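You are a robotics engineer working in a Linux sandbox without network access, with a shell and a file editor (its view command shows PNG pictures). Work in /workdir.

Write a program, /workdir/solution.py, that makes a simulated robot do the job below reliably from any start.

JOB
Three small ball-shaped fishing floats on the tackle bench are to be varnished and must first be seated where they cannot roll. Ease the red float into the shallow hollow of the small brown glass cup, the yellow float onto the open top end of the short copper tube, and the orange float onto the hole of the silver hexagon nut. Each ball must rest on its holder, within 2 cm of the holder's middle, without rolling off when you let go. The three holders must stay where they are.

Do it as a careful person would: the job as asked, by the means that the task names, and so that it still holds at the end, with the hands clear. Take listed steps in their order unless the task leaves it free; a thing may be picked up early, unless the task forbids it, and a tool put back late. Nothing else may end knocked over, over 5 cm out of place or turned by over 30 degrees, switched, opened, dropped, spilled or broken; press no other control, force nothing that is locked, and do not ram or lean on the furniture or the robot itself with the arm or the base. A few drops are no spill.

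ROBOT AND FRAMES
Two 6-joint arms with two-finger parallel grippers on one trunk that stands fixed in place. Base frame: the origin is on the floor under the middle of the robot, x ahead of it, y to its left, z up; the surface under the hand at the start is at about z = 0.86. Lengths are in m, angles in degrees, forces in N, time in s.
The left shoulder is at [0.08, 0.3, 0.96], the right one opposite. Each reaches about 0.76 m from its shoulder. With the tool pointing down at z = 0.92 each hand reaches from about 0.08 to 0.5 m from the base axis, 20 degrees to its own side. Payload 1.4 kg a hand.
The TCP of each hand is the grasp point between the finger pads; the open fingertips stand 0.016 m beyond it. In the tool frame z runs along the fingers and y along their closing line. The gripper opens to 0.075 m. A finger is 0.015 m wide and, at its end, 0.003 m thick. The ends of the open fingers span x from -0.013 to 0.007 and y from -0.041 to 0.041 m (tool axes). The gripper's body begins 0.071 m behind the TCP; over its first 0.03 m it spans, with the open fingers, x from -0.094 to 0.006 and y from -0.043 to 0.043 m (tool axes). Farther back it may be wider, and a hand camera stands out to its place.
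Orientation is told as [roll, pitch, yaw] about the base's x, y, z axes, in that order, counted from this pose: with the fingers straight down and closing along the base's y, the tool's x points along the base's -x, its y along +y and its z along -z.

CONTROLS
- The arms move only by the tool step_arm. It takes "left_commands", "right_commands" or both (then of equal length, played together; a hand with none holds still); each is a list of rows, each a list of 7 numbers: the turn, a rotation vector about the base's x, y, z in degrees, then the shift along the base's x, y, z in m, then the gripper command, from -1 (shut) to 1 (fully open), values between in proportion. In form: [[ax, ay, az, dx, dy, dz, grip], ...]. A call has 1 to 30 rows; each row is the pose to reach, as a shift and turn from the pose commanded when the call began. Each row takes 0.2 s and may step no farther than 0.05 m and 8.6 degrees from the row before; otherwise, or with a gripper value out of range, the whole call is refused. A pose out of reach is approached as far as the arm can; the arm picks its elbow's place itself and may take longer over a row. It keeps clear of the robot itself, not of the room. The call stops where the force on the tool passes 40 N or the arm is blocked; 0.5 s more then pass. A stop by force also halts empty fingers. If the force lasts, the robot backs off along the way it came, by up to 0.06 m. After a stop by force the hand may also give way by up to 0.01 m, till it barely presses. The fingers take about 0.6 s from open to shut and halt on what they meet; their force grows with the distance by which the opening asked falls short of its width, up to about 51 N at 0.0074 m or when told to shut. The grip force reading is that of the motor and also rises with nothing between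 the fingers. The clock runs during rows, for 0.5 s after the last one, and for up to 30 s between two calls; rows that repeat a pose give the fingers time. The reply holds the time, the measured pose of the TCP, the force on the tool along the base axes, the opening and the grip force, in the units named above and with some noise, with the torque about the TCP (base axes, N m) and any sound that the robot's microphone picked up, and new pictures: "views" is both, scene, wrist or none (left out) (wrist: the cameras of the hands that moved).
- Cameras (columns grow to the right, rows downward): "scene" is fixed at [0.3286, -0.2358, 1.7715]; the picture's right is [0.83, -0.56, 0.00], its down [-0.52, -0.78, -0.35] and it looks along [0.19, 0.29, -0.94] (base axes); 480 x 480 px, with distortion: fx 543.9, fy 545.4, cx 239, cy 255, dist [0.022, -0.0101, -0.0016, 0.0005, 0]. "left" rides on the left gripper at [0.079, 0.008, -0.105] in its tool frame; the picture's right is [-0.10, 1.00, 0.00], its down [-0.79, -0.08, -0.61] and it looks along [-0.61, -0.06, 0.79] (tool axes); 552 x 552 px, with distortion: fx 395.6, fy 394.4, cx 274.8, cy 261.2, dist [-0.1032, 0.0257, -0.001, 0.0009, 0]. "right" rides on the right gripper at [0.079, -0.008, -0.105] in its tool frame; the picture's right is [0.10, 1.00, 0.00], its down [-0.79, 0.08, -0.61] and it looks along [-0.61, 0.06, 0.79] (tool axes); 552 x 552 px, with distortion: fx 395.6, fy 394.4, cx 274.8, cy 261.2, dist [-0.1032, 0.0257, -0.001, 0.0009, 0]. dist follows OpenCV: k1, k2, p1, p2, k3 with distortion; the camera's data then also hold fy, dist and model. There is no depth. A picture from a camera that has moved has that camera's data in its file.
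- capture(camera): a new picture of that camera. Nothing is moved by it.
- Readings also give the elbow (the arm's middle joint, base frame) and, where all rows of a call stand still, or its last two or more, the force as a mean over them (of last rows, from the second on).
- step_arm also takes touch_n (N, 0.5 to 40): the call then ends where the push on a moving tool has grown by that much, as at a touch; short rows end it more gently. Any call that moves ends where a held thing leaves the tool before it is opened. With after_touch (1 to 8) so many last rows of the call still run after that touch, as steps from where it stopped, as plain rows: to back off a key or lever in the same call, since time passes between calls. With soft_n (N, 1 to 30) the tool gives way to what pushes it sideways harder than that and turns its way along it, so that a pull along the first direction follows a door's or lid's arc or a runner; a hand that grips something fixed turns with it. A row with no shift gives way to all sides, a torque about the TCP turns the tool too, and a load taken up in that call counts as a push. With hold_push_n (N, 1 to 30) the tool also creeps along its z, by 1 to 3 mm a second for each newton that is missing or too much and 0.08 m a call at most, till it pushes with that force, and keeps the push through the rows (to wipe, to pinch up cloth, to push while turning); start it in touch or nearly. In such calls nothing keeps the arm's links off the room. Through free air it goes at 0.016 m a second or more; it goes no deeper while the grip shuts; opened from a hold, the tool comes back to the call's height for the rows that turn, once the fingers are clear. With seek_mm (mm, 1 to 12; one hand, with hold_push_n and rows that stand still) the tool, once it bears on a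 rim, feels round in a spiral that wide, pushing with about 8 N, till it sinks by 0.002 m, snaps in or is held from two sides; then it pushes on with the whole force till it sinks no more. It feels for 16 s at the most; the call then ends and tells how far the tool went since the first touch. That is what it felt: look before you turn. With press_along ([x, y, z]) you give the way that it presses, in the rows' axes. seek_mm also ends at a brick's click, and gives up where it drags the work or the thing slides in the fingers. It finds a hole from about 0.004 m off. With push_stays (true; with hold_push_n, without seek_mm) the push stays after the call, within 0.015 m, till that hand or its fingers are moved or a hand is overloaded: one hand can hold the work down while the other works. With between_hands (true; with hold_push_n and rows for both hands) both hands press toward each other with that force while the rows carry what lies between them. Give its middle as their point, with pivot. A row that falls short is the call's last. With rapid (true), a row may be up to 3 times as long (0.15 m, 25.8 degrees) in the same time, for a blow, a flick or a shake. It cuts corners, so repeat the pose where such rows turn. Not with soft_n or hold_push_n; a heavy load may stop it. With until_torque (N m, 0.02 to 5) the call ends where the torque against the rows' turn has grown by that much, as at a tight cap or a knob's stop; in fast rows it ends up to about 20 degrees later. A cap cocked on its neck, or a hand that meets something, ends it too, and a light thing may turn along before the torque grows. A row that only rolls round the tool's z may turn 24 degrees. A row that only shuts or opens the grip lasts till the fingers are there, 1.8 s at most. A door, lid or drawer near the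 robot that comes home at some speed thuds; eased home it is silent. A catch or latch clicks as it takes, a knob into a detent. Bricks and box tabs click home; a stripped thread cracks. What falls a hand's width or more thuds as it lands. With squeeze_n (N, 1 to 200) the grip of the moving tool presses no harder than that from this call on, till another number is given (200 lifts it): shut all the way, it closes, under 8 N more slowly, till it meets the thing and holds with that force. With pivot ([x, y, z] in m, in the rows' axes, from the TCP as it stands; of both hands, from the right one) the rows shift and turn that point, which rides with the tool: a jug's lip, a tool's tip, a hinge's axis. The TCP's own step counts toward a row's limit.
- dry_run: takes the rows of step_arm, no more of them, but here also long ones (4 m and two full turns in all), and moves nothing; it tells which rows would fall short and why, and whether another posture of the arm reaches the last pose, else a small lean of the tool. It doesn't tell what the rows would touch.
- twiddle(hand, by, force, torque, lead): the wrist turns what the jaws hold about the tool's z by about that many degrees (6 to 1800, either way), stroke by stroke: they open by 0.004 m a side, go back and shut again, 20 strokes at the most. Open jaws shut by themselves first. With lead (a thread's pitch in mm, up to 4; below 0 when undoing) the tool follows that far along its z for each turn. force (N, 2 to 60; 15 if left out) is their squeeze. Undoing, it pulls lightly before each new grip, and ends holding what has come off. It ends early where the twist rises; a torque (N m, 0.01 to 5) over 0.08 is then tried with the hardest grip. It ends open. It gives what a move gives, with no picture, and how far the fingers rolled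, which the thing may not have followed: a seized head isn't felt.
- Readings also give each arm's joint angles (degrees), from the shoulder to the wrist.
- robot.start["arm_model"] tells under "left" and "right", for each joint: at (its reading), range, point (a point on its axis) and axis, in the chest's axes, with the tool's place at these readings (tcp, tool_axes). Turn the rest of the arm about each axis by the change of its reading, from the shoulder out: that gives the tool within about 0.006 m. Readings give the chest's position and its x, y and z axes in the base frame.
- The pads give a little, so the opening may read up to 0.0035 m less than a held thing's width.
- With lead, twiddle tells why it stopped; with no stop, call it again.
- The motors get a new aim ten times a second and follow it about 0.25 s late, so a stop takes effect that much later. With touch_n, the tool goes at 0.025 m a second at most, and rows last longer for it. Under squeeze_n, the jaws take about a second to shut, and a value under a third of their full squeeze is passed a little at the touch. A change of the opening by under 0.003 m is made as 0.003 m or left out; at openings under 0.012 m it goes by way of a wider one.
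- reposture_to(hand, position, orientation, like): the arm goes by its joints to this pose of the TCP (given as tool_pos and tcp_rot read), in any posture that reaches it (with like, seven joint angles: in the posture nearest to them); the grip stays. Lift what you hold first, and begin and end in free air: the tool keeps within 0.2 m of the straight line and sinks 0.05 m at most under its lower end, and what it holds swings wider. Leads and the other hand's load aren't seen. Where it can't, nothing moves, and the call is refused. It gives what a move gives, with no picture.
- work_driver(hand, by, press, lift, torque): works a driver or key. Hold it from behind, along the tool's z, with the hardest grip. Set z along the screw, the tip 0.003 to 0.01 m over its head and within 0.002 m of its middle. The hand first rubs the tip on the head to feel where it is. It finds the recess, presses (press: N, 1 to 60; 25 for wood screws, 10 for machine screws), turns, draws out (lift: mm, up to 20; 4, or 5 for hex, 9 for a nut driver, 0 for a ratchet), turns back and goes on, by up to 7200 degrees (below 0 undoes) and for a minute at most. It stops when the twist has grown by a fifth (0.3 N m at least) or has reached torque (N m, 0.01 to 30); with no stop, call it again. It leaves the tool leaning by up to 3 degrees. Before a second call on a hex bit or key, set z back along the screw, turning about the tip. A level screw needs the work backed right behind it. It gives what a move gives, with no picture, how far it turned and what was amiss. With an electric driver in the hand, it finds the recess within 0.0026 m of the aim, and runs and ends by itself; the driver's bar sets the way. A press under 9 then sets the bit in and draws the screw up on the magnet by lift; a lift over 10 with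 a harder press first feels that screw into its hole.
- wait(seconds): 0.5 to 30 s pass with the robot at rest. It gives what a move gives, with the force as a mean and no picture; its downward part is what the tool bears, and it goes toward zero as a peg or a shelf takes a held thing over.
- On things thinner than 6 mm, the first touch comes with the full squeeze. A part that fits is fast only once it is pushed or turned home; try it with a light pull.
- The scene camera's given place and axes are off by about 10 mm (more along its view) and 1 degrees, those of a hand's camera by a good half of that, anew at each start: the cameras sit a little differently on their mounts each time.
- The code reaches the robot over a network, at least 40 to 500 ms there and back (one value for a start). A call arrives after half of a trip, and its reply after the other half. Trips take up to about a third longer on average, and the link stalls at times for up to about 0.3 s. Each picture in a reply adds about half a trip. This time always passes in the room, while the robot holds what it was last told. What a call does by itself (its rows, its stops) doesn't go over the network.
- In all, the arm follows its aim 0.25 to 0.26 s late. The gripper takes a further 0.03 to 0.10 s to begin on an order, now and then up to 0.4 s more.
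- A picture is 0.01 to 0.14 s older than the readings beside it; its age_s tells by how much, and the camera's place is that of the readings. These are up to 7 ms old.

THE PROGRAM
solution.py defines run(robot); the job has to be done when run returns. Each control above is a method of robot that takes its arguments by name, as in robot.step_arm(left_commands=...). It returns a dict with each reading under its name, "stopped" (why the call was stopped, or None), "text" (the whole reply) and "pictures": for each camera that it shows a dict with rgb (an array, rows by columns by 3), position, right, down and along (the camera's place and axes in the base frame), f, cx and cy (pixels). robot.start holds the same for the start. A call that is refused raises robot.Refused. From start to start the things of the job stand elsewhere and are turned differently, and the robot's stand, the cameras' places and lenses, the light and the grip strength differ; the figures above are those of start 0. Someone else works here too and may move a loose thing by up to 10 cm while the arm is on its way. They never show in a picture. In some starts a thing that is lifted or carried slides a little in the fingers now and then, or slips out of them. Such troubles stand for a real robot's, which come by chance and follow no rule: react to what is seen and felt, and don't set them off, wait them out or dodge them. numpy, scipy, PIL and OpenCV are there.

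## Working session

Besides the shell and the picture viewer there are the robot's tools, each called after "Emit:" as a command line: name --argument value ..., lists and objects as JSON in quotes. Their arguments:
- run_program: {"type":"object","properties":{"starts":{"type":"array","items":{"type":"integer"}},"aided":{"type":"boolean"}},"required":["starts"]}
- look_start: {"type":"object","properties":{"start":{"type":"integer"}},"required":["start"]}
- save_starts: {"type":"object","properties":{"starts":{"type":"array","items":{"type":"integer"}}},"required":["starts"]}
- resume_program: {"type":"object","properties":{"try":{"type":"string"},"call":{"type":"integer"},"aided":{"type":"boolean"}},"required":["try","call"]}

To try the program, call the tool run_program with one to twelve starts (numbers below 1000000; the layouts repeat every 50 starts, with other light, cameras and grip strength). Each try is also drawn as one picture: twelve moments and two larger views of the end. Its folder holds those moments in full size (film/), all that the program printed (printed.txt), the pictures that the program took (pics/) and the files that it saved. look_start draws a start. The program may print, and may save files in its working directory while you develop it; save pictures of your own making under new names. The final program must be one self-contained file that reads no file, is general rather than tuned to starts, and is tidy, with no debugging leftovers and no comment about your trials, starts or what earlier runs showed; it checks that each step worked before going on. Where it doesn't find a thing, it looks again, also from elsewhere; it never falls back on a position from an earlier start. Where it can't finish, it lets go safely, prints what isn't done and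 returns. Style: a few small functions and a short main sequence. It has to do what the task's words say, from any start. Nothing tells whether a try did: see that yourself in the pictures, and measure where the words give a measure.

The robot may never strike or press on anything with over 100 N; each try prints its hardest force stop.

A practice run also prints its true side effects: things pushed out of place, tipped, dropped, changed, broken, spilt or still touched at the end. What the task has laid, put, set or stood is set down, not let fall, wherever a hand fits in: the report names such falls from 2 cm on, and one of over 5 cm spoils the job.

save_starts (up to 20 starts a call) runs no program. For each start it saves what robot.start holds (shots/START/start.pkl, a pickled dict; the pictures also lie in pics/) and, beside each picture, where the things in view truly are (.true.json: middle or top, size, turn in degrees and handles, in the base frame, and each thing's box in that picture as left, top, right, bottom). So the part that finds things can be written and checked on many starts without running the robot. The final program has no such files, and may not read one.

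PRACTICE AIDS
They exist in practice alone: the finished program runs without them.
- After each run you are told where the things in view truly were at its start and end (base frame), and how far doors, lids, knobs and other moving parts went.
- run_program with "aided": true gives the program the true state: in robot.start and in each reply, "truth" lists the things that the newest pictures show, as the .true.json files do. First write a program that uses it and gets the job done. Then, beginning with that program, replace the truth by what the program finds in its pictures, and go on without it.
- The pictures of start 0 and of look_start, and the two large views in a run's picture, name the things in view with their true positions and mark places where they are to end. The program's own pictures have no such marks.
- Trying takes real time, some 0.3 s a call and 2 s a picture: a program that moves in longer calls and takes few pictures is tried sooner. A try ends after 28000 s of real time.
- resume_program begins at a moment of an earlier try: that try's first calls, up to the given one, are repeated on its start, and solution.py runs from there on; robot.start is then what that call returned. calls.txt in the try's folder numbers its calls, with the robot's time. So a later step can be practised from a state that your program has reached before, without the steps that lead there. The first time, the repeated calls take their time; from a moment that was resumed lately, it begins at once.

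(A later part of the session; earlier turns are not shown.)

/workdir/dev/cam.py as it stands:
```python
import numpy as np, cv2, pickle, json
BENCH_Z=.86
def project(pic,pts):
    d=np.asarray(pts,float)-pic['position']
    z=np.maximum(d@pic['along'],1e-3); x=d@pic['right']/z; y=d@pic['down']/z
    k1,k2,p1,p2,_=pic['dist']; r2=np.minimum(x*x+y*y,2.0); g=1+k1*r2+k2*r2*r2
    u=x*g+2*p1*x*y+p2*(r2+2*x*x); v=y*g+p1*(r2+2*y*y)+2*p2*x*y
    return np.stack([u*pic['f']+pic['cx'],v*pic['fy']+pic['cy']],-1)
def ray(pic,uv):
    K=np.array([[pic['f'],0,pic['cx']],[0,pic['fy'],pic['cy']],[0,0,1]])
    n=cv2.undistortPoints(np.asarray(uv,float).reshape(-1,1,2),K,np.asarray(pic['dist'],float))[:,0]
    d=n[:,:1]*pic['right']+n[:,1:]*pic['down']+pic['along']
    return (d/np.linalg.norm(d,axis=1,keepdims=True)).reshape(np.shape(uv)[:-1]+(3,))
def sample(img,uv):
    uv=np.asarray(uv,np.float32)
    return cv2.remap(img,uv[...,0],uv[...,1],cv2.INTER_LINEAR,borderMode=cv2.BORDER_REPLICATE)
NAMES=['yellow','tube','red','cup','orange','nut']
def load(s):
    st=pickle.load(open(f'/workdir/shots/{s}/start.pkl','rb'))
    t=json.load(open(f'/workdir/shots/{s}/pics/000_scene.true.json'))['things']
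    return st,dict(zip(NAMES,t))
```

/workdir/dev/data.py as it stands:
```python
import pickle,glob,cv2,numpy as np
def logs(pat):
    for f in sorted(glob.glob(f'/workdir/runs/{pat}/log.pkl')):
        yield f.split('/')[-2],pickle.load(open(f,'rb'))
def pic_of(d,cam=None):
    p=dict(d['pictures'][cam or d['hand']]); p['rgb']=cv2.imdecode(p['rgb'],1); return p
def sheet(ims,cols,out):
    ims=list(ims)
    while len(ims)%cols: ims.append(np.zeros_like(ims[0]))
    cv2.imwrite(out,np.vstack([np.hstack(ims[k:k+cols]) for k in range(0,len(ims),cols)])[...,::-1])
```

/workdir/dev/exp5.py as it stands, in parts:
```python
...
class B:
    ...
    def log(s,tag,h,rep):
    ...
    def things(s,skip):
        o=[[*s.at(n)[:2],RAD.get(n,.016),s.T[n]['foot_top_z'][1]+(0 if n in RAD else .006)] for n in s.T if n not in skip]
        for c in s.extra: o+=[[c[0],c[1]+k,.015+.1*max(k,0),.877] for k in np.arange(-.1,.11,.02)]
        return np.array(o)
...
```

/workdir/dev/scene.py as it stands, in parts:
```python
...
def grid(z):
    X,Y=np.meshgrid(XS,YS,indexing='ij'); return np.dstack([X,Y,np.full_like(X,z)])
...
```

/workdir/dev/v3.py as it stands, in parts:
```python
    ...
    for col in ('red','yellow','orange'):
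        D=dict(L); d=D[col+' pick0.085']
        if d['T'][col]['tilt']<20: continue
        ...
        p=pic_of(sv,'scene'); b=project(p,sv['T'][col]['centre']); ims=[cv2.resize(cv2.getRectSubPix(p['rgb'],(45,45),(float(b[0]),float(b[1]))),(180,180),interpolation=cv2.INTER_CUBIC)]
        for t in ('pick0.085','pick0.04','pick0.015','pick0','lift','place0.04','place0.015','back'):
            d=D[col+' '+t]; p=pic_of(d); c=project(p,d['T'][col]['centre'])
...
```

View /workdir/dev/m0.png

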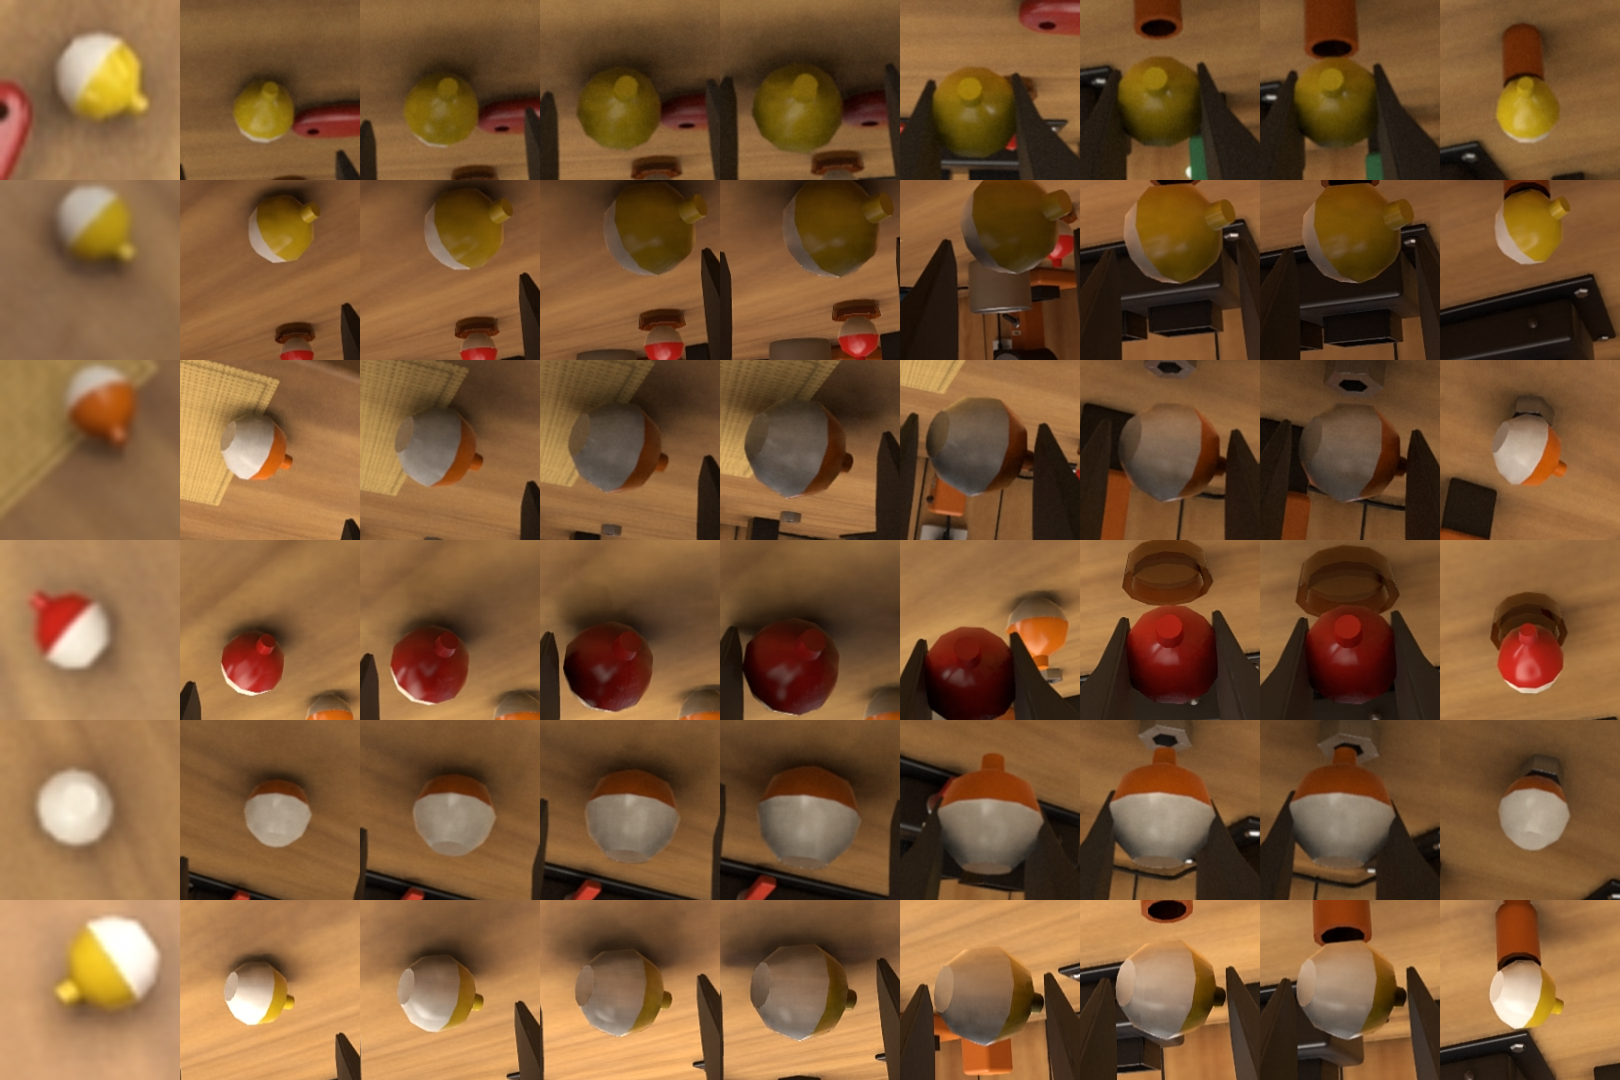

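```bash
cd /workdir/dev && cat > fit.py <<'EOF'
import numpy as np, cv2
from cam import project, ray
UP=np.array([0,0,1.])
def unit(v): return v/np.linalg.norm(v)
def lathe(rings,sides,turn=0.):
    a=(np.arange(sides)+turn)*2*np.pi/sides
    return np.vstack([np.c_[r*np.cos(a),r*np.sin(a),np.full(sides,z)] for r,z in rings])
BALL=.0153
SHAPES={'cup':(12,[[(.019,-.012),(.02,0)]]),
        'tube':(12,[[(.012,-.034),(.012,0)],[(.009,0)]]),
        'nut':(6,[[(.012,-.010),(.012,0)],[(.0062,0)],[(.012,0)]]),
        'float':(24,[[(BALL*np.cos(a),BALL*np.sin(a)) for a in np.linspace(-1.5,1.5,13)]])}
def outline(pic,shape,spot,turn=0.,count=64):
    sides,parts=SHAPES[shape]; pts=[]; dirs=[]
    for rings in parts:
        hull=cv2.convexHull(project(pic,spot+lathe(rings,sides,turn)).astype(np.float32))[:,0]
        pts.append(hull); dirs.append(np.roll(hull,-1,0)-hull)
    pts,dirs=np.vstack(pts),np.vstack(dirs)
    length=np.linalg.norm(dirs,axis=1); end=np.cumsum(length)
    at=(np.arange(count)+.5)/count*end[-1]; k=np.searchsorted(end,at)
    a=2*np.arctan2(dirs[k,1],dirs[k,0])
    return pts[k]+dirs[k]*(1-(end[k]-at)/length[k])[:,None], -np.c_[np.cos(a),np.sin(a)]
def edge_field(rgb,sigma=1.0,cw=2.0,ek=3):
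    r,g,b=cv2.GaussianBlur(rgb.astype(np.float32),(0,0),sigma).transpose(2,0,1)
    img=np.dstack([(r+g+b)/3,cw*(r-1.3*g)/2,cw*(g-1.45*b)/2])
    gy,gx=np.gradient(img,axis=(0,1))
    energy=(gx*gx+gy*gy).sum(2)
    norm=cv2.GaussianBlur(energy,(0,0),2.5)+ek*np.median(energy)
    return np.dstack([(gx*gx-gy*gy).sum(2),2*(gx*gy).sum(2)])/norm[...,None]
def sample(img,uv):
    flat=np.asarray(uv,np.float32).reshape(-1,uv.shape[-2],2)
    return cv2.remap(img,flat,None,cv2.INTER_LINEAR).reshape(uv.shape[:-1]+(-1,))
def search(pic,shape,spot,reach,step,scales,turns):
    g=np.arange(-reach,reach+step/2,step); shifts=np.dstack(np.meshgrid(g,g)).reshape(-1,2)
    mid=project(pic,spot); best=(-9,)
    for turn in turns:
        pts,normals=outline(pic,shape,spot,turn)
        for s in scales:
            uv=(mid+s*(pts-mid)).astype(np.float32)+shifts[:,None].astype(np.float32)
            sc=sample(pic['edges'],uv).reshape(len(shifts),-1)@normals.ravel().astype(np.float32)/len(pts)
            k=sc.argmax()
            if sc[k]>best[0]: best=(sc[k],mid+shifts[k],s,turn)
    sc,uv,s,turn=best
    d=ray(pic,uv); depth=(spot-pic['position'])@pic['along']/s
    return sc,pic['position']+d*depth/(d@pic['along']),turn
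def locate(pic,shape,spot,reach,span=.2):
    turns=np.arange(4)/4 if shape=='nut' else [0]
    sc,spot,turn=search(pic,shape,spot,reach,1.5,np.exp(np.arange(-span,span+.01,.035)),turns)
    turns=[0] if shape=='float' else np.arange(8)/8
    for _ in range(2): sc,spot,turn=search(pic,shape,spot,2.4,.4,np.exp(np.arange(-.04,.041,.005)),turns)
    return sc,spot,turn
def draw(im,pic,shape,spot,turn=0,col=(0,255,0)):
    for p in outline(pic,shape,spot,turn)[0]: cv2.circle(im,tuple(np.round(p*16).astype(int)),8,col,-1,cv2.LINE_AA,4)
EOF
cat > e1.py <<'EOF'
from data import *
from fit import *
import fit,time,pickle
H={'red':'cup','yellow':'tube','orange':'nut'}
res=[]; t0=time.time()
for name,L in logs('00[567]_*'):
    D=dict(L)
    for col,hol in H.items():
        off=np.zeros(3); reach=60
        for t in ('pick0.085','pick0.04','pick0.015','pick0'):
            d=D.get(col+' '+t)
            if d is None or name=='006_start12' and col=='yellow': continue
            p=pic_of(d); p['edges']=edge_field(p['rgb']); c=np.array(d['T'][col]['centre'])
            sc,spot,_=locate(p,'float',c+off,reach,.2 if reach>20 else .1); off=spot-c; reach=15
            res.append(dict(run=name,col=col,tag=t,what='float',sc=sc,spot=spot,true=c,turn=0,cam=np.array(p['position'])))
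        hoff=off; reach=45
        for t in ('lift','place0.085','place0.04','place0.015','place0'):
            d=D.get(col+' '+t)
            if d is None or name in('006_start12','006_start4') and col=='yellow': continue
            p=pic_of(d); p['edges']=edge_field(p['rgb']); c=np.array(d['T'][col]['centre'])
            sc,spot,_=locate(p,'float',c+off,20,.1); off=spot-c
            res.append(dict(run=name,col=col,tag=t,what='float',sc=sc,spot=spot,true=c,turn=0,cam=np.array(p['position'])))
            if t=='lift': continue
            c=np.r_[d['T'][hol]['centre'][:2],d['T'][hol]['foot_top_z'][1]]
            sc,spot,turn=locate(p,hol,c+(off if reach>20 else hoff),reach,.14 if reach>20 else .07); hoff=spot-c; reach=12
            res.append(dict(run=name,col=col,tag=t,what=hol,sc=sc,spot=spot,true=c,turn=turn,cam=np.array(p['position'])))
pickle.dump(res,open('res1.pkl','wb')); print(time.time()-t0)
EOF
cat > r1.py <<'EOF'
import pickle,numpy as np
res=pickle.load(open('res1.pkl','rb'))
R={(r['run'],r['col'],r['tag'],r['what']):r for r in res}
H={'red':'cup','yellow':'tube','orange':'nut'}
def rng(r): return (np.linalg.norm(r['spot']-r['cam'])-np.linalg.norm(r['true']-r['cam']))*1000
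for run in sorted({r['run'] for r in res}):
  for col in H:
    line=run[9:].ljust(3)+col[0]
    for t in ('pick0.085','pick0.04','pick0.015','pick0','lift','place0.085','place0.04','place0.015','place0'):
        r=R.get((run,col,t,'float')); line+=' %5.1f/%02d'%(rng(r),r['sc']*10) if r else '        '
        if t=='pick0': line+=' |'
    line+=' ||'
    for t in ('place0.085','place0.04','place0.015','place0'):
        r=R.get((run,col,t,H[col])); line+=' %5.1f/%02d'%(rng(r),r['sc']*10) if r else '        '
    print(line)
EOF
python e1.py && python r1.py
```

```text
25.62651014328003
13 r -19.4/12 -12.0/12 -10.0/12  -6.6/11 |  -6.4/10  -7.7/10  -7.8/10  -7.7/10  -8.4/11 ||   3.0/20   3.9/16  10.9/15  10.6/12
13 y -15.8/12 -11.8/13  -9.5/12  -8.7/12 |  -8.3/09  -8.2/10  -8.9/13  -8.9/11  -7.7/10 ||   7.2/13   8.0/13   8.0/12   9.5/11
13 o -20.1/14 -15.5/13 -13.3/12 -11.3/12 | -10.4/07  -9.9/08  -8.6/09  -9.9/08 -11.8/09 ||   3.3/15   3.4/15   2.7/11   9.5/06
16 r -28.3/11 -25.2/10 -23.0/11 -22.1/10 | -22.4/11 -22.7/11 -22.9/11 -21.7/11 -21.7/10 ||  -7.5/16  -5.6/14  -3.0/13   1.3/11
16 y -19.2/12 -13.7/10 -11.3/10 -10.2/11 | -10.9/09  -9.4/13 -12.8/12 -12.9/12 -14.7/10 ||  20.0/12   4.4/13   3.3/13   1.5/12
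16 o -28.4/12 -26.0/12 -23.6/13 -22.6/13 | -21.2/08 -22.7/08 -23.9/08 -24.4/09 -23.9/10 ||  -6.9/14  -7.3/14  -9.1/10  -8.7/08
8  r -19.6/13 -14.2/12 -10.6/11  -8.5/11 |  -9.2/10  -7.7/10  -8.5/10  -9.7/10  -9.1/11 ||  -1.9/18   1.5/17   1.7/14   1.5/10
8  y -20.3/13 -14.0/12 -10.5/12  -9.1/12 |  -8.2/09  -8.3/10   6.4/09   7.7/10   7.8/09 ||   6.1/19   6.3/19   9.6/14   7.3/13
8  o -23.1/14 -19.3/14 -17.5/14 -16.5/14 | -16.8/09 -15.0/10 -15.0/11 -14.4/11 -15.0/12 ||   2.1/16   2.0/16   0.9/10  -4.9/05
1  r -10.9/11  -4.1/10  -2.0/10  -0.6/10 |  -1.3/09  -2.1/11  -1.4/09   6.9/08   6.2/09 ||  12.8/17  14.7/16  15.8/14  16.1/12
1  y -11.7/10  -2.7/08   0.8/09  -1.0/10 |  -2.4/08  -0.9/11  -0.3/09  -0.9/09  -1.6/08 ||  15.4/16  16.4/16  15.7/16  18.5/12
1  o -25.2/13 -20.2/14 -18.3/13 -17.5/14 | -14.3/07 -13.7/08   1.8/09   1.7/08   2.4/09 ||  -3.8/15  -3.7/14  -1.6/09   1.6/07
11 r -18.1/10 -14.0/09 -11.9/10 -10.4/10 |  -9.7/09  -9.7/10 -10.4/09 -10.3/07  -9.7/08 ||  -0.9/21  -0.2/19   0.2/17   0.1/10
11 y -18.9/10 -14.9/09 -12.4/10 -11.5/10 |  -8.4/07  -9.0/07 -10.3/07  -7.1/06   3.6/07 ||   8.1/18   5.9/18   6.2/15   9.5/11
11 o -28.5/12 -22.4/10 -20.0/10 -18.6/11 | -19.3/08 -16.3/08 -16.2/07 -17.8/08 -17.9/08 ||   4.4/15   4.7/12   2.4/08  -1.9/04
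12 r -18.0/13 -12.5/11  -9.6/12  -8.5/12 |  -7.7/08  -9.1/09  -9.1/09  -9.1/09  -9.1/10 ||  -0.9/23   0.0/21   1.0/15   3.5/11
12 y                                 |                                         ||                                
12 o -17.5/10 -14.8/11 -13.3/12 -12.4/11 | -11.6/10 -12.5/11 -11.1/10 -10.6/10  -7.0/08 ||  -0.0/14   1.5/11   8.6/08   8.0/06
17 r -26.7/11 -21.6/10 -19.1/11 -18.0/11 | -18.0/10  -7.3/03 -16.6/10 -17.2/10 -15.4/10 ||  -5.0/20  -2.2/18  -1.7/16   1.0/12
17 y -11.3/10  -7.7/10  -4.9/12  -4.4/11 |  -6.7/09  -9.1/12  -6.0/11  11.9/11  14.8/09 ||  16.7/15  16.4/15  19.6/14  29.0/13
17 o  55.2/11  36.1/08  48.5/07  49.5/08 |  24.1/07  25.1/07  25.3/07  26.1/05  25.2/05 ||  -2.5/18  -1.5/13  -1.6/13  -3.1/05
18 r -16.2/14 -11.9/12  -9.9/11  -8.6/11 |  -9.9/10 -10.9/13 -10.3/13 -10.7/13 -11.3/13 ||  10.7/17  10.5/16  10.4/13   6.3/12
18 y -12.5/13  -7.3/13  -4.1/13  -3.1/12 |  -2.8/09   0.7/11   0.8/11  -0.5/11  -0.5/12 ||  18.0/14  16.8/14  22.8/09  22.5/09
18 o -17.2/13 -13.7/11 -10.1/11  -9.4/12 | -11.2/11  -9.8/11  -9.2/12  -9.8/11 -10.7/10 ||  13.1/15  10.3/14  10.7/11   4.7/07
19 r -16.4/13 -12.2/13  -8.7/12  -8.1/12 |  -7.6/09  -7.7/08  -8.3/07  -6.5/09   5.0/09 ||   4.1/20   4.9/19   4.8/14   4.7/12
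19 y -19.4/11 -12.1/11  -9.3/10  -8.7/11 |   8.8/09  -8.4/09  -8.4/09  -9.0/10  -9.0/10 ||   8.2/19   8.0/18   7.9/14  14.1/12
19 o -44.8/11 -30.7/01 -17.2/02 -18.9/01 | -13.4/01 -19.2/03 -14.7/02 -19.7/02  -7.5/03 ||  -4.2/05   9.5/15   7.0/14   0.6/04
3  r -23.2/12 -17.7/10 -15.7/10 -15.2/11 | -17.2/10   2.0/05  -1.2/07 -10.8/09 -12.0/09 ||   1.4/19   2.5/18   4.2/14   4.0/12
3  y -21.0/09 -15.8/09 -13.0/10 -12.1/10 | -13.5/08 -13.9/09 -14.5/10 -13.3/10 -13.3/08 ||   5.3/16   4.7/15   4.5/14   4.7/12
3  o -18.7/10 -15.0/09 -13.1/09 -12.7/10 | -13.6/10 -13.4/11 -13.4/10 -12.9/11  -9.9/08 ||   6.0/15   4.3/14   3.8/12   7.2/07
4  r -20.5/10 -17.3/09 -12.0/09 -10.7/10 | -11.2/07 -12.9/10 -13.6/10 -15.5/09   1.3/09 ||  -3.9/15  -3.5/13  -3.2/11  -9.4/07
4  y  49.9/09  78.8/06  72.2/05  72.0/05 |                                         ||                                
4  o -22.5/11 -16.5/10 -14.8/11 -14.0/11 | -15.6/06 -15.9/07 -14.8/08 -14.9/08 -15.4/08 ||  -0.7/14  -1.2/13   1.5/08   3.0/04
9  r -19.9/12 -16.4/09 -12.0/10 -14.3/10 | -16.5/09 -12.4/05 -14.5/13 -14.4/11 -15.1/10 ||   1.5/15   1.7/12   6.4/10   5.4/09
9  y -27.3/11 -22.3/10 -19.1/11 -18.1/11 | -17.3/09 -17.5/07 -18.0/08   1.7/09   1.7/09 ||  -1.0/18  -1.2/18  -0.6/14   5.6/13
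9  o -21.6/12 -16.6/11 -15.0/11 -14.0/12 | -11.1/05 -15.7/07 -13.9/07 -13.9/08 -14.6/08 ||   5.4/16   3.9/14   2.4/06   6.0/05
50 r  -8.7/11  -4.3/11  -1.3/10   0.4/10 |   1.2/06  10.3/06  10.3/06  11.7/08  10.3/08 ||   8.8/18   9.7/16  10.3/11  16.9/10
50 y  -5.8/12  -5.0/12  -5.1/13  -3.5/13 |   8.1/10  -1.0/11  -1.1/10  -1.1/09  -2.4/10 ||  18.0/16  17.2/16  16.6/15  22.7/11
50 o -27.7/14 -23.3/13 -21.9/14 -20.6/14 | -19.9/09 -19.5/11 -20.0/12 -20.1/10 -20.7/12 ||  -4.0/16  -7.9/15  -3.8/09  -3.8/07
52 r -23.6/14  -6.7/07 -17.2/13 -16.4/11 |  -0.2/10   5.0/05  -5.0/08  -5.6/08  -6.9/09 ||  -5.0/20  -5.0/14  -4.3/11  -5.7/09
52 y -23.0/14 -19.4/14 -16.6/11 -16.0/11 | -15.5/12 -18.9/03 -12.2/06 -12.1/14 -13.3/12 ||   1.5/18   3.8/14   4.2/12   3.4/12
52 o -25.8/10 -20.2/10 -18.8/10 -17.1/10 | -17.5/10 -18.2/10 -18.2/09 -17.0/11 -17.6/10 ||   1.3/15   0.3/13   1.0/09   2.5/05
55 r -23.5/14 -18.6/15 -14.2/14 -13.3/14 | -14.0/14 -16.2/13 -16.2/12 -17.4/11 -16.8/11 ||  -9.4/21  -7.2/19  -5.8/14  -2.9/10
55 y -24.2/14 -17.3/13 -14.3/11 -13.9/11 | -13.8/11   1.1/09   0.6/09   4.7/09   1.2/09 ||   2.3/18   1.7/18   1.8/14   3.8/12
55 o -30.5/15 -24.9/15 -20.7/13 -19.4/11 | -17.8/10 -17.2/11 -17.8/09 -16.6/09 -17.3/10 ||  -1.8/15  -1.9/10  -3.4/08  -4.2/05
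57 r -17.0/14 -13.3/12 -10.3/12  -9.6/13 |  -6.4/09  -5.7/09  -1.8/10  -3.1/09  -1.1/11 ||   3.3/24   3.6/18   4.5/16   3.7/14
57 y -20.0/14 -14.9/14 -13.2/13 -11.3/13 | -10.6/11 -11.1/12 -11.7/12 -10.5/13  -9.9/12 ||   9.0/21   8.3/22   7.6/18   7.6/15
57 o  -6.4/12  -1.4/11   1.1/12   1.9/13 |   4.0/10   3.6/08   5.6/07   7.1/08   7.8/09 ||  15.0/16  16.5/15  16.7/11  18.3/09
```

```bash
cd /workdir/dev && cat > v4.py <<'EOF'
from data import *
from fit import *
import pickle
res=pickle.load(open('res1.pkl','rb')); R={(r['run'],r['col'],r['tag'],r['what']):r for r in res}
ims=[]
for run,col,t,what in [('005_start13','yellow','pick0.015','float'),('005_start16','red','pick0.015','float'),('006_start18','orange','pick0.015','float'),('007_start55','orange','pick0.015','float'),('007_start57','red','pick0.015','float'),('007_start50','yellow','pick0.015','float'),('006_start17','red','place0.04','cup'),('006_start17','orange','place0.04','nut')]:
    d=dict(next(logs(run))[1])[col+' '+t]; p=pic_of(d); r=R[run,col,t,what]; c=project(p,r['spot'])
    z=3.2; M=np.float32([[z,0,240-z*c[0]],[0,z,240-z*c[1]]])
    im=cv2.warpAffine((255*(p['rgb']/255)**.7).astype(np.uint8),M,(480,480),flags=cv2.INTER_CUBIC)
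    for q in outline(p,what,r['spot'],r['turn'])[0]: cv2.circle(im,tuple(np.round((q-c)*z+240).astype(int)),1,(0,255,0),-1)
    v=unit(r['spot']-p['position']); cv2.putText(im,'elev %.0f'%np.degrees(np.arcsin(-v[2])),(4,14),0,.5,(255,255,255),1)
    ims.append(im)
sheet(ims,4,'m0.png')
EOF
python v4.py
```

```text
(no output)
```

View /workdir/dev/m0.png

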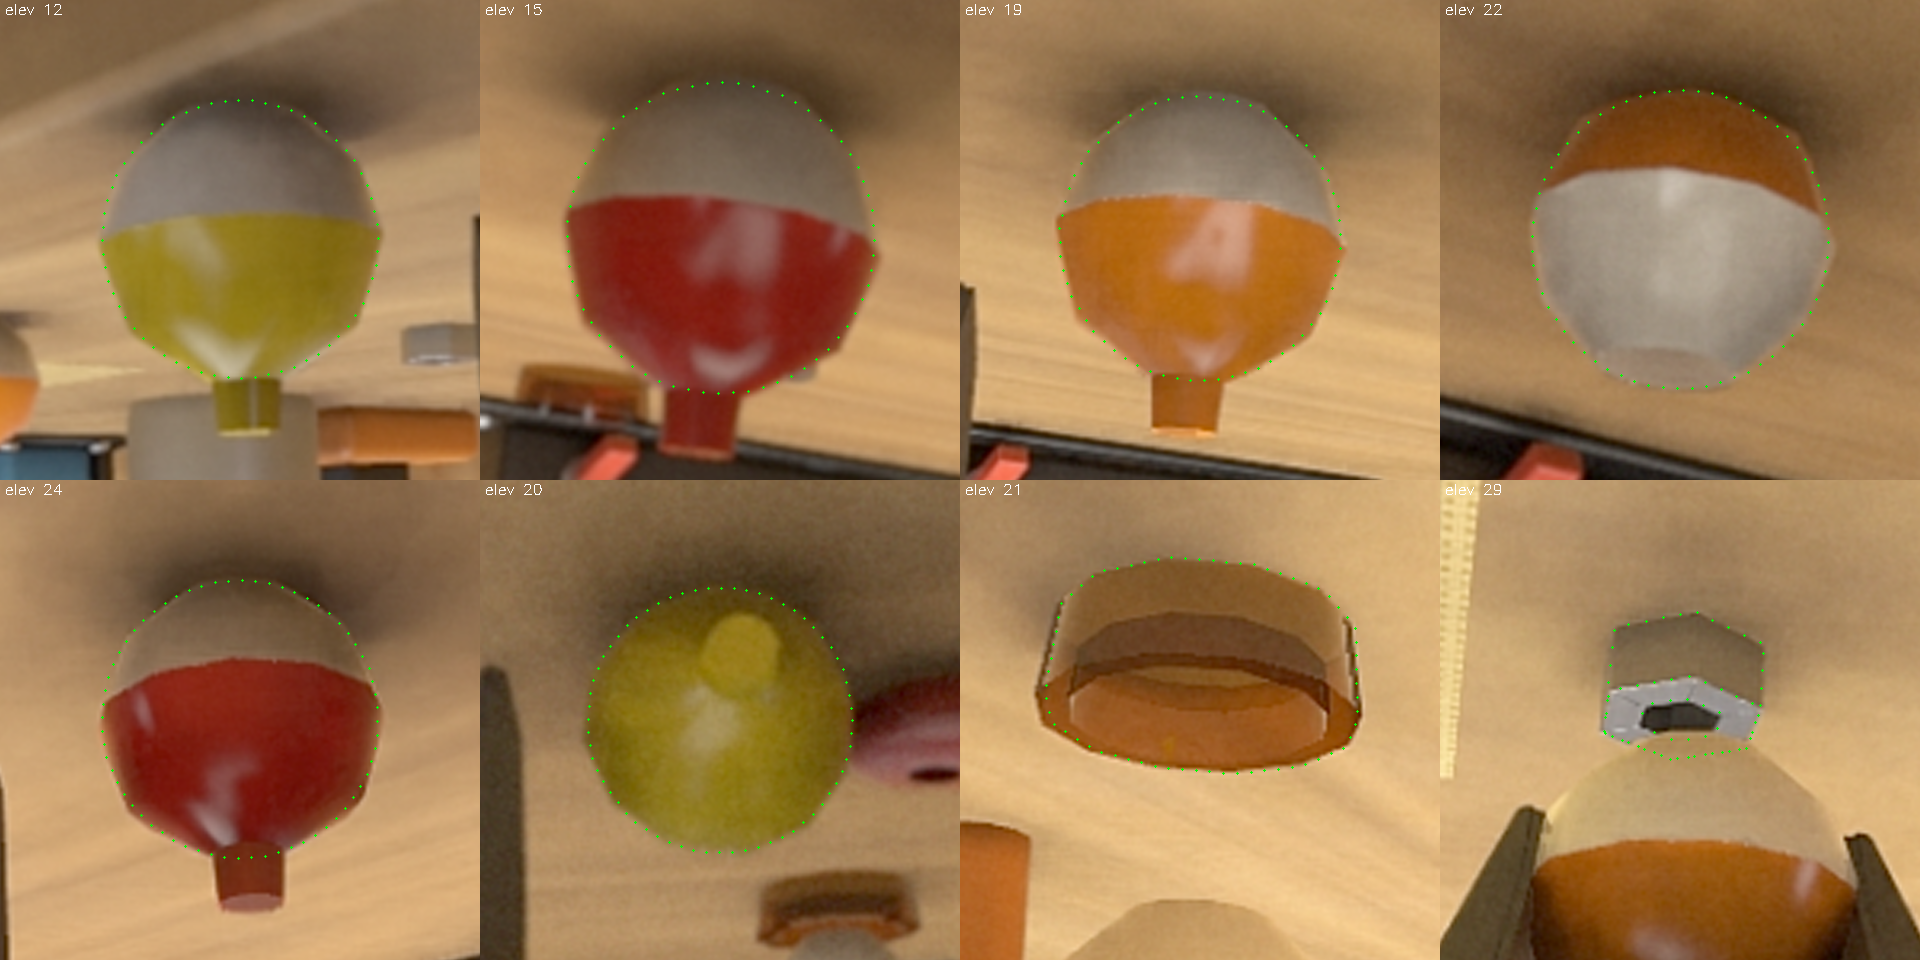

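```bash
cd /workdir/dev && cat > e2.py <<'EOF'
from data import *
from scipy.spatial.transform import Rotation as Rot
for name,L in logs('00[567]_*'):
    D=dict(L); line=name[9:].ljust(3)
    for col in ('red','yellow','orange'):
        v=[]
        for t in ('pick0','shut','lift','carry','place0.085','place0.04','place0.015'):
            d=D.get(col+' '+t)
            if d is None: break
            h=d['hand']; R=Rot.from_euler('xyz',d[h+'_tcp_rot'],degrees=True).as_matrix()@np.diag([-1,1,-1])
            v.append((np.array(d['T'][col]['centre'])-d[h+'_tool_pos'])@R*1000)
        v=np.array(v); dv=np.linalg.norm(np.diff(v,axis=0),axis=1)
        line+=' | '+' '.join('%2.0f'%x for x in dv)+' w%.0f'%(D[col+' lift'][h+'_grip_width']*1000)
    print(line)
EOF
python e2.py
```

```text
13  |  3  0  4  1  2  2 w30 |  4  2  3  1  1  2 w31 |  2  1  1  2  1  1 w31
16  |  4  1  3  1  1  1 w30 |  7  2  2  1  7  4 w32 |  3  1  2  1  1  0 w31
8   |  8  1  4  1  0  1 w30 |  6  1  5  0  1  1 w32 |  5  1  2  1  2  1 w32
1   |  2  1  2  1  2  2 w30 |  4  1  2  1  1  1 w30 |  4  1  1  1  0  1 w31
11  |  2  2  3  1  1  1 w32 |  4  1  1  1  1  0 w30 | 11  2  3  1  2  1 w31
12  |  7  2  4  3  2  1 w32 |  7 44 211 w0 |  5  3  0  1  1  2 w30
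17  |  3  1  1  1  1  0 w31 | 12  3  9  0  4  4 w30 |  4  1  2  1  1  1 w32
18  |  6  2  1  2  1  3 w31 |  4  0  6  0  0  1 w30 |  6  2  4  2  1  1 w31
19  |  3  0  2  1  1  1 w31 |  3  1  1  1  1  0 w32 |  2  1  3  1  1  1 w30
3   |  6  1  4  1  1  1 w31 |  4  1  5  1  0  1 w32 |  6  1  1  0  0  1 w31
4   |  5  2  6  0  1  1 w30 |  4  2 134 w30 |  6  2  4  1  1  1 w30
9   |  4  1  2  1  1  1 w32 |  5  1  5  1  1  1 w32 |  5  1  1  0  1  2 w32
50  |  4  1  2  0  0  1 w30 |  6  1  6  2  1  1 w29 |  4  1  3  1  1  2 w32
52  |  5  2  3  0  1  1 w30 |  8  2  9  1  2  1 w43 |  2  1  4  1  1  1 w43
55  | 13  2 11  0  0  1 w30 | 12  2 11  1  1  1 w32 |  5  1  2  2  0  0 w30
57  |  3  1  3  1  1  1 w30 |  5  1  1  1  0  0 w43 |  3  1  2  1  0  1 w31
```

```bash
cd /workdir/dev && sed -i 's/^BALL=.0153/BALL=.0175/' fit.py && python e1.py && cat > e3.py <<'EOF'
from data import *
from fit import *
import pickle
import matplotlib; matplotlib.use('Agg'); import matplotlib.pyplot as plt
res=pickle.load(open('res1.pkl','rb')); R={(r['run'],r['col'],r['tag'],r['what']):r for r in res}
def tones(rgb):
    r,g,b=np.log(cv2.GaussianBlur(rgb.astype(np.float32),(0,0),1)+12).transpose(2,0,1)
    return np.dstack([(r+g+b)/3,r-g,g-b])
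S={}
for name,L in logs('00[567]_*'):
    for tag,d in L:
        if ' ' not in tag: continue
        col,t=tag.split()
        for what in ('float','cup','tube','nut'):
            r=R.get((name,col,t,what))
            if not r or t not in('pick0.085','pick0.015','place0.085','place0.04') or r['sc']<.8: continue
            p=pic_of(d); T=tones(p['rgb']); g=np.arange(-.07,.071,.01)
            uv=project(p,np.array([[r['true'][0]+x,r['true'][1]+y,.86] for x in g for y in g])); uv=uv[((uv>0)&(uv<550)).all(1)]
            ref=np.median(sample(T,uv[None])[0],0)
            pts,_=outline(p,what,r['spot'],r['turn']); hull=cv2.convexHull(pts.astype(np.float32))[:,0]; m=np.zeros((552,552),np.uint8)
            cv2.fillConvexPoly(m,np.round(hull.mean(0)+.85*(hull-hull.mean(0))).astype(np.int32),1)
            px=T[m>0]-ref
            S.setdefault(col if what=='float' else what,[]).append(px[np.random.choice(len(px),60)])
            o=sample(T,(hull.mean(0)+1.4*(hull-hull.mean(0)))[None])[0]-ref
            S.setdefault('out',[]).append(o[np.random.choice(len(o),10)])
fig,ax=plt.subplots(2,7,figsize=(20,7))
for k,(n,v) in enumerate(S.items()):
    v=np.vstack(v); ax[0,k].plot(v[:,1],v[:,2],'.',ms=1); ax[0,k].set(title=n+' rg/gb',xlim=(-.5,1.6),ylim=(-.7,1.5)); ax[0,k].grid()
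    ax[1,k].plot(v[:,0],v[:,1]+v[:,2],'.',ms=1); ax[1,k].set(title='lum / r-b',xlim=(-2.2,1),ylim=(-1,2)); ax[1,k].grid()
plt.tight_layout(); plt.savefig('m0.png',dpi=90)
EOF
python e3.py
```

```text
30.814877033233643Traceback (most recent call last):
  File "/workdir/dev/e3.py", line 4, in <module>
    import matplotlib; matplotlib.use('Agg'); import matplotlib.pyplot as plt
    ^^^^^^^^^^^^^^^^^
ModuleNotFoundError: No module named 'matplotlib'
```

```bash
cd /workdir/dev && python - <<'EOF'
s=open('e3.py').read()
s=s.replace("import matplotlib; matplotlib.use('Agg'); import matplotlib.pyplot as plt\n","")
s=s[:s.index('fig,ax')]+'''
def scatter(x,y,xl,yl,title,n=270):
    im=np.full((n,n,3),255,np.uint8); fx=lambda v:((np.array(v)-xl[0])/(xl[1]-xl[0])*n).astype(int); fy=lambda v:(n-(np.array(v)-yl[0])/(yl[1]-yl[0])*n).astype(int)
    for v in np.arange(-3,3,.5):
        c=(255,120,120) if v==0 else (200,200,200); cv2.line(im,(int(fx(v)),0),(int(fx(v)),n),c); cv2.line(im,(0,int(fy(v))),(n,int(fy(v))),c)
    X,Y=fx(x),fy(y); ok=(X>=0)&(X<n)&(Y>=0)&(Y<n); im[Y[ok],X[ok]]=0; im[:,-2:]=0; im[-2:]=0
    cv2.putText(im,title,(4,14),0,.5,(0,0,255),1); return im
V={n:np.vstack(v) for n,v in S.items()}
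sheet([scatter(v[:,1],v[:,2],(-.5,1.6),(-.7,1.5),n+' rg/gb') for n,v in V.items()]+[scatter(v[:,0],v[:,1]+v[:,2],(-2.2,1),(-1,2),'lum/rb') for v in V.values()],7,'m0.png')
'''
open('e3.py','w').write(s)
EOF
python e3.py
```

```text
(no output)
```

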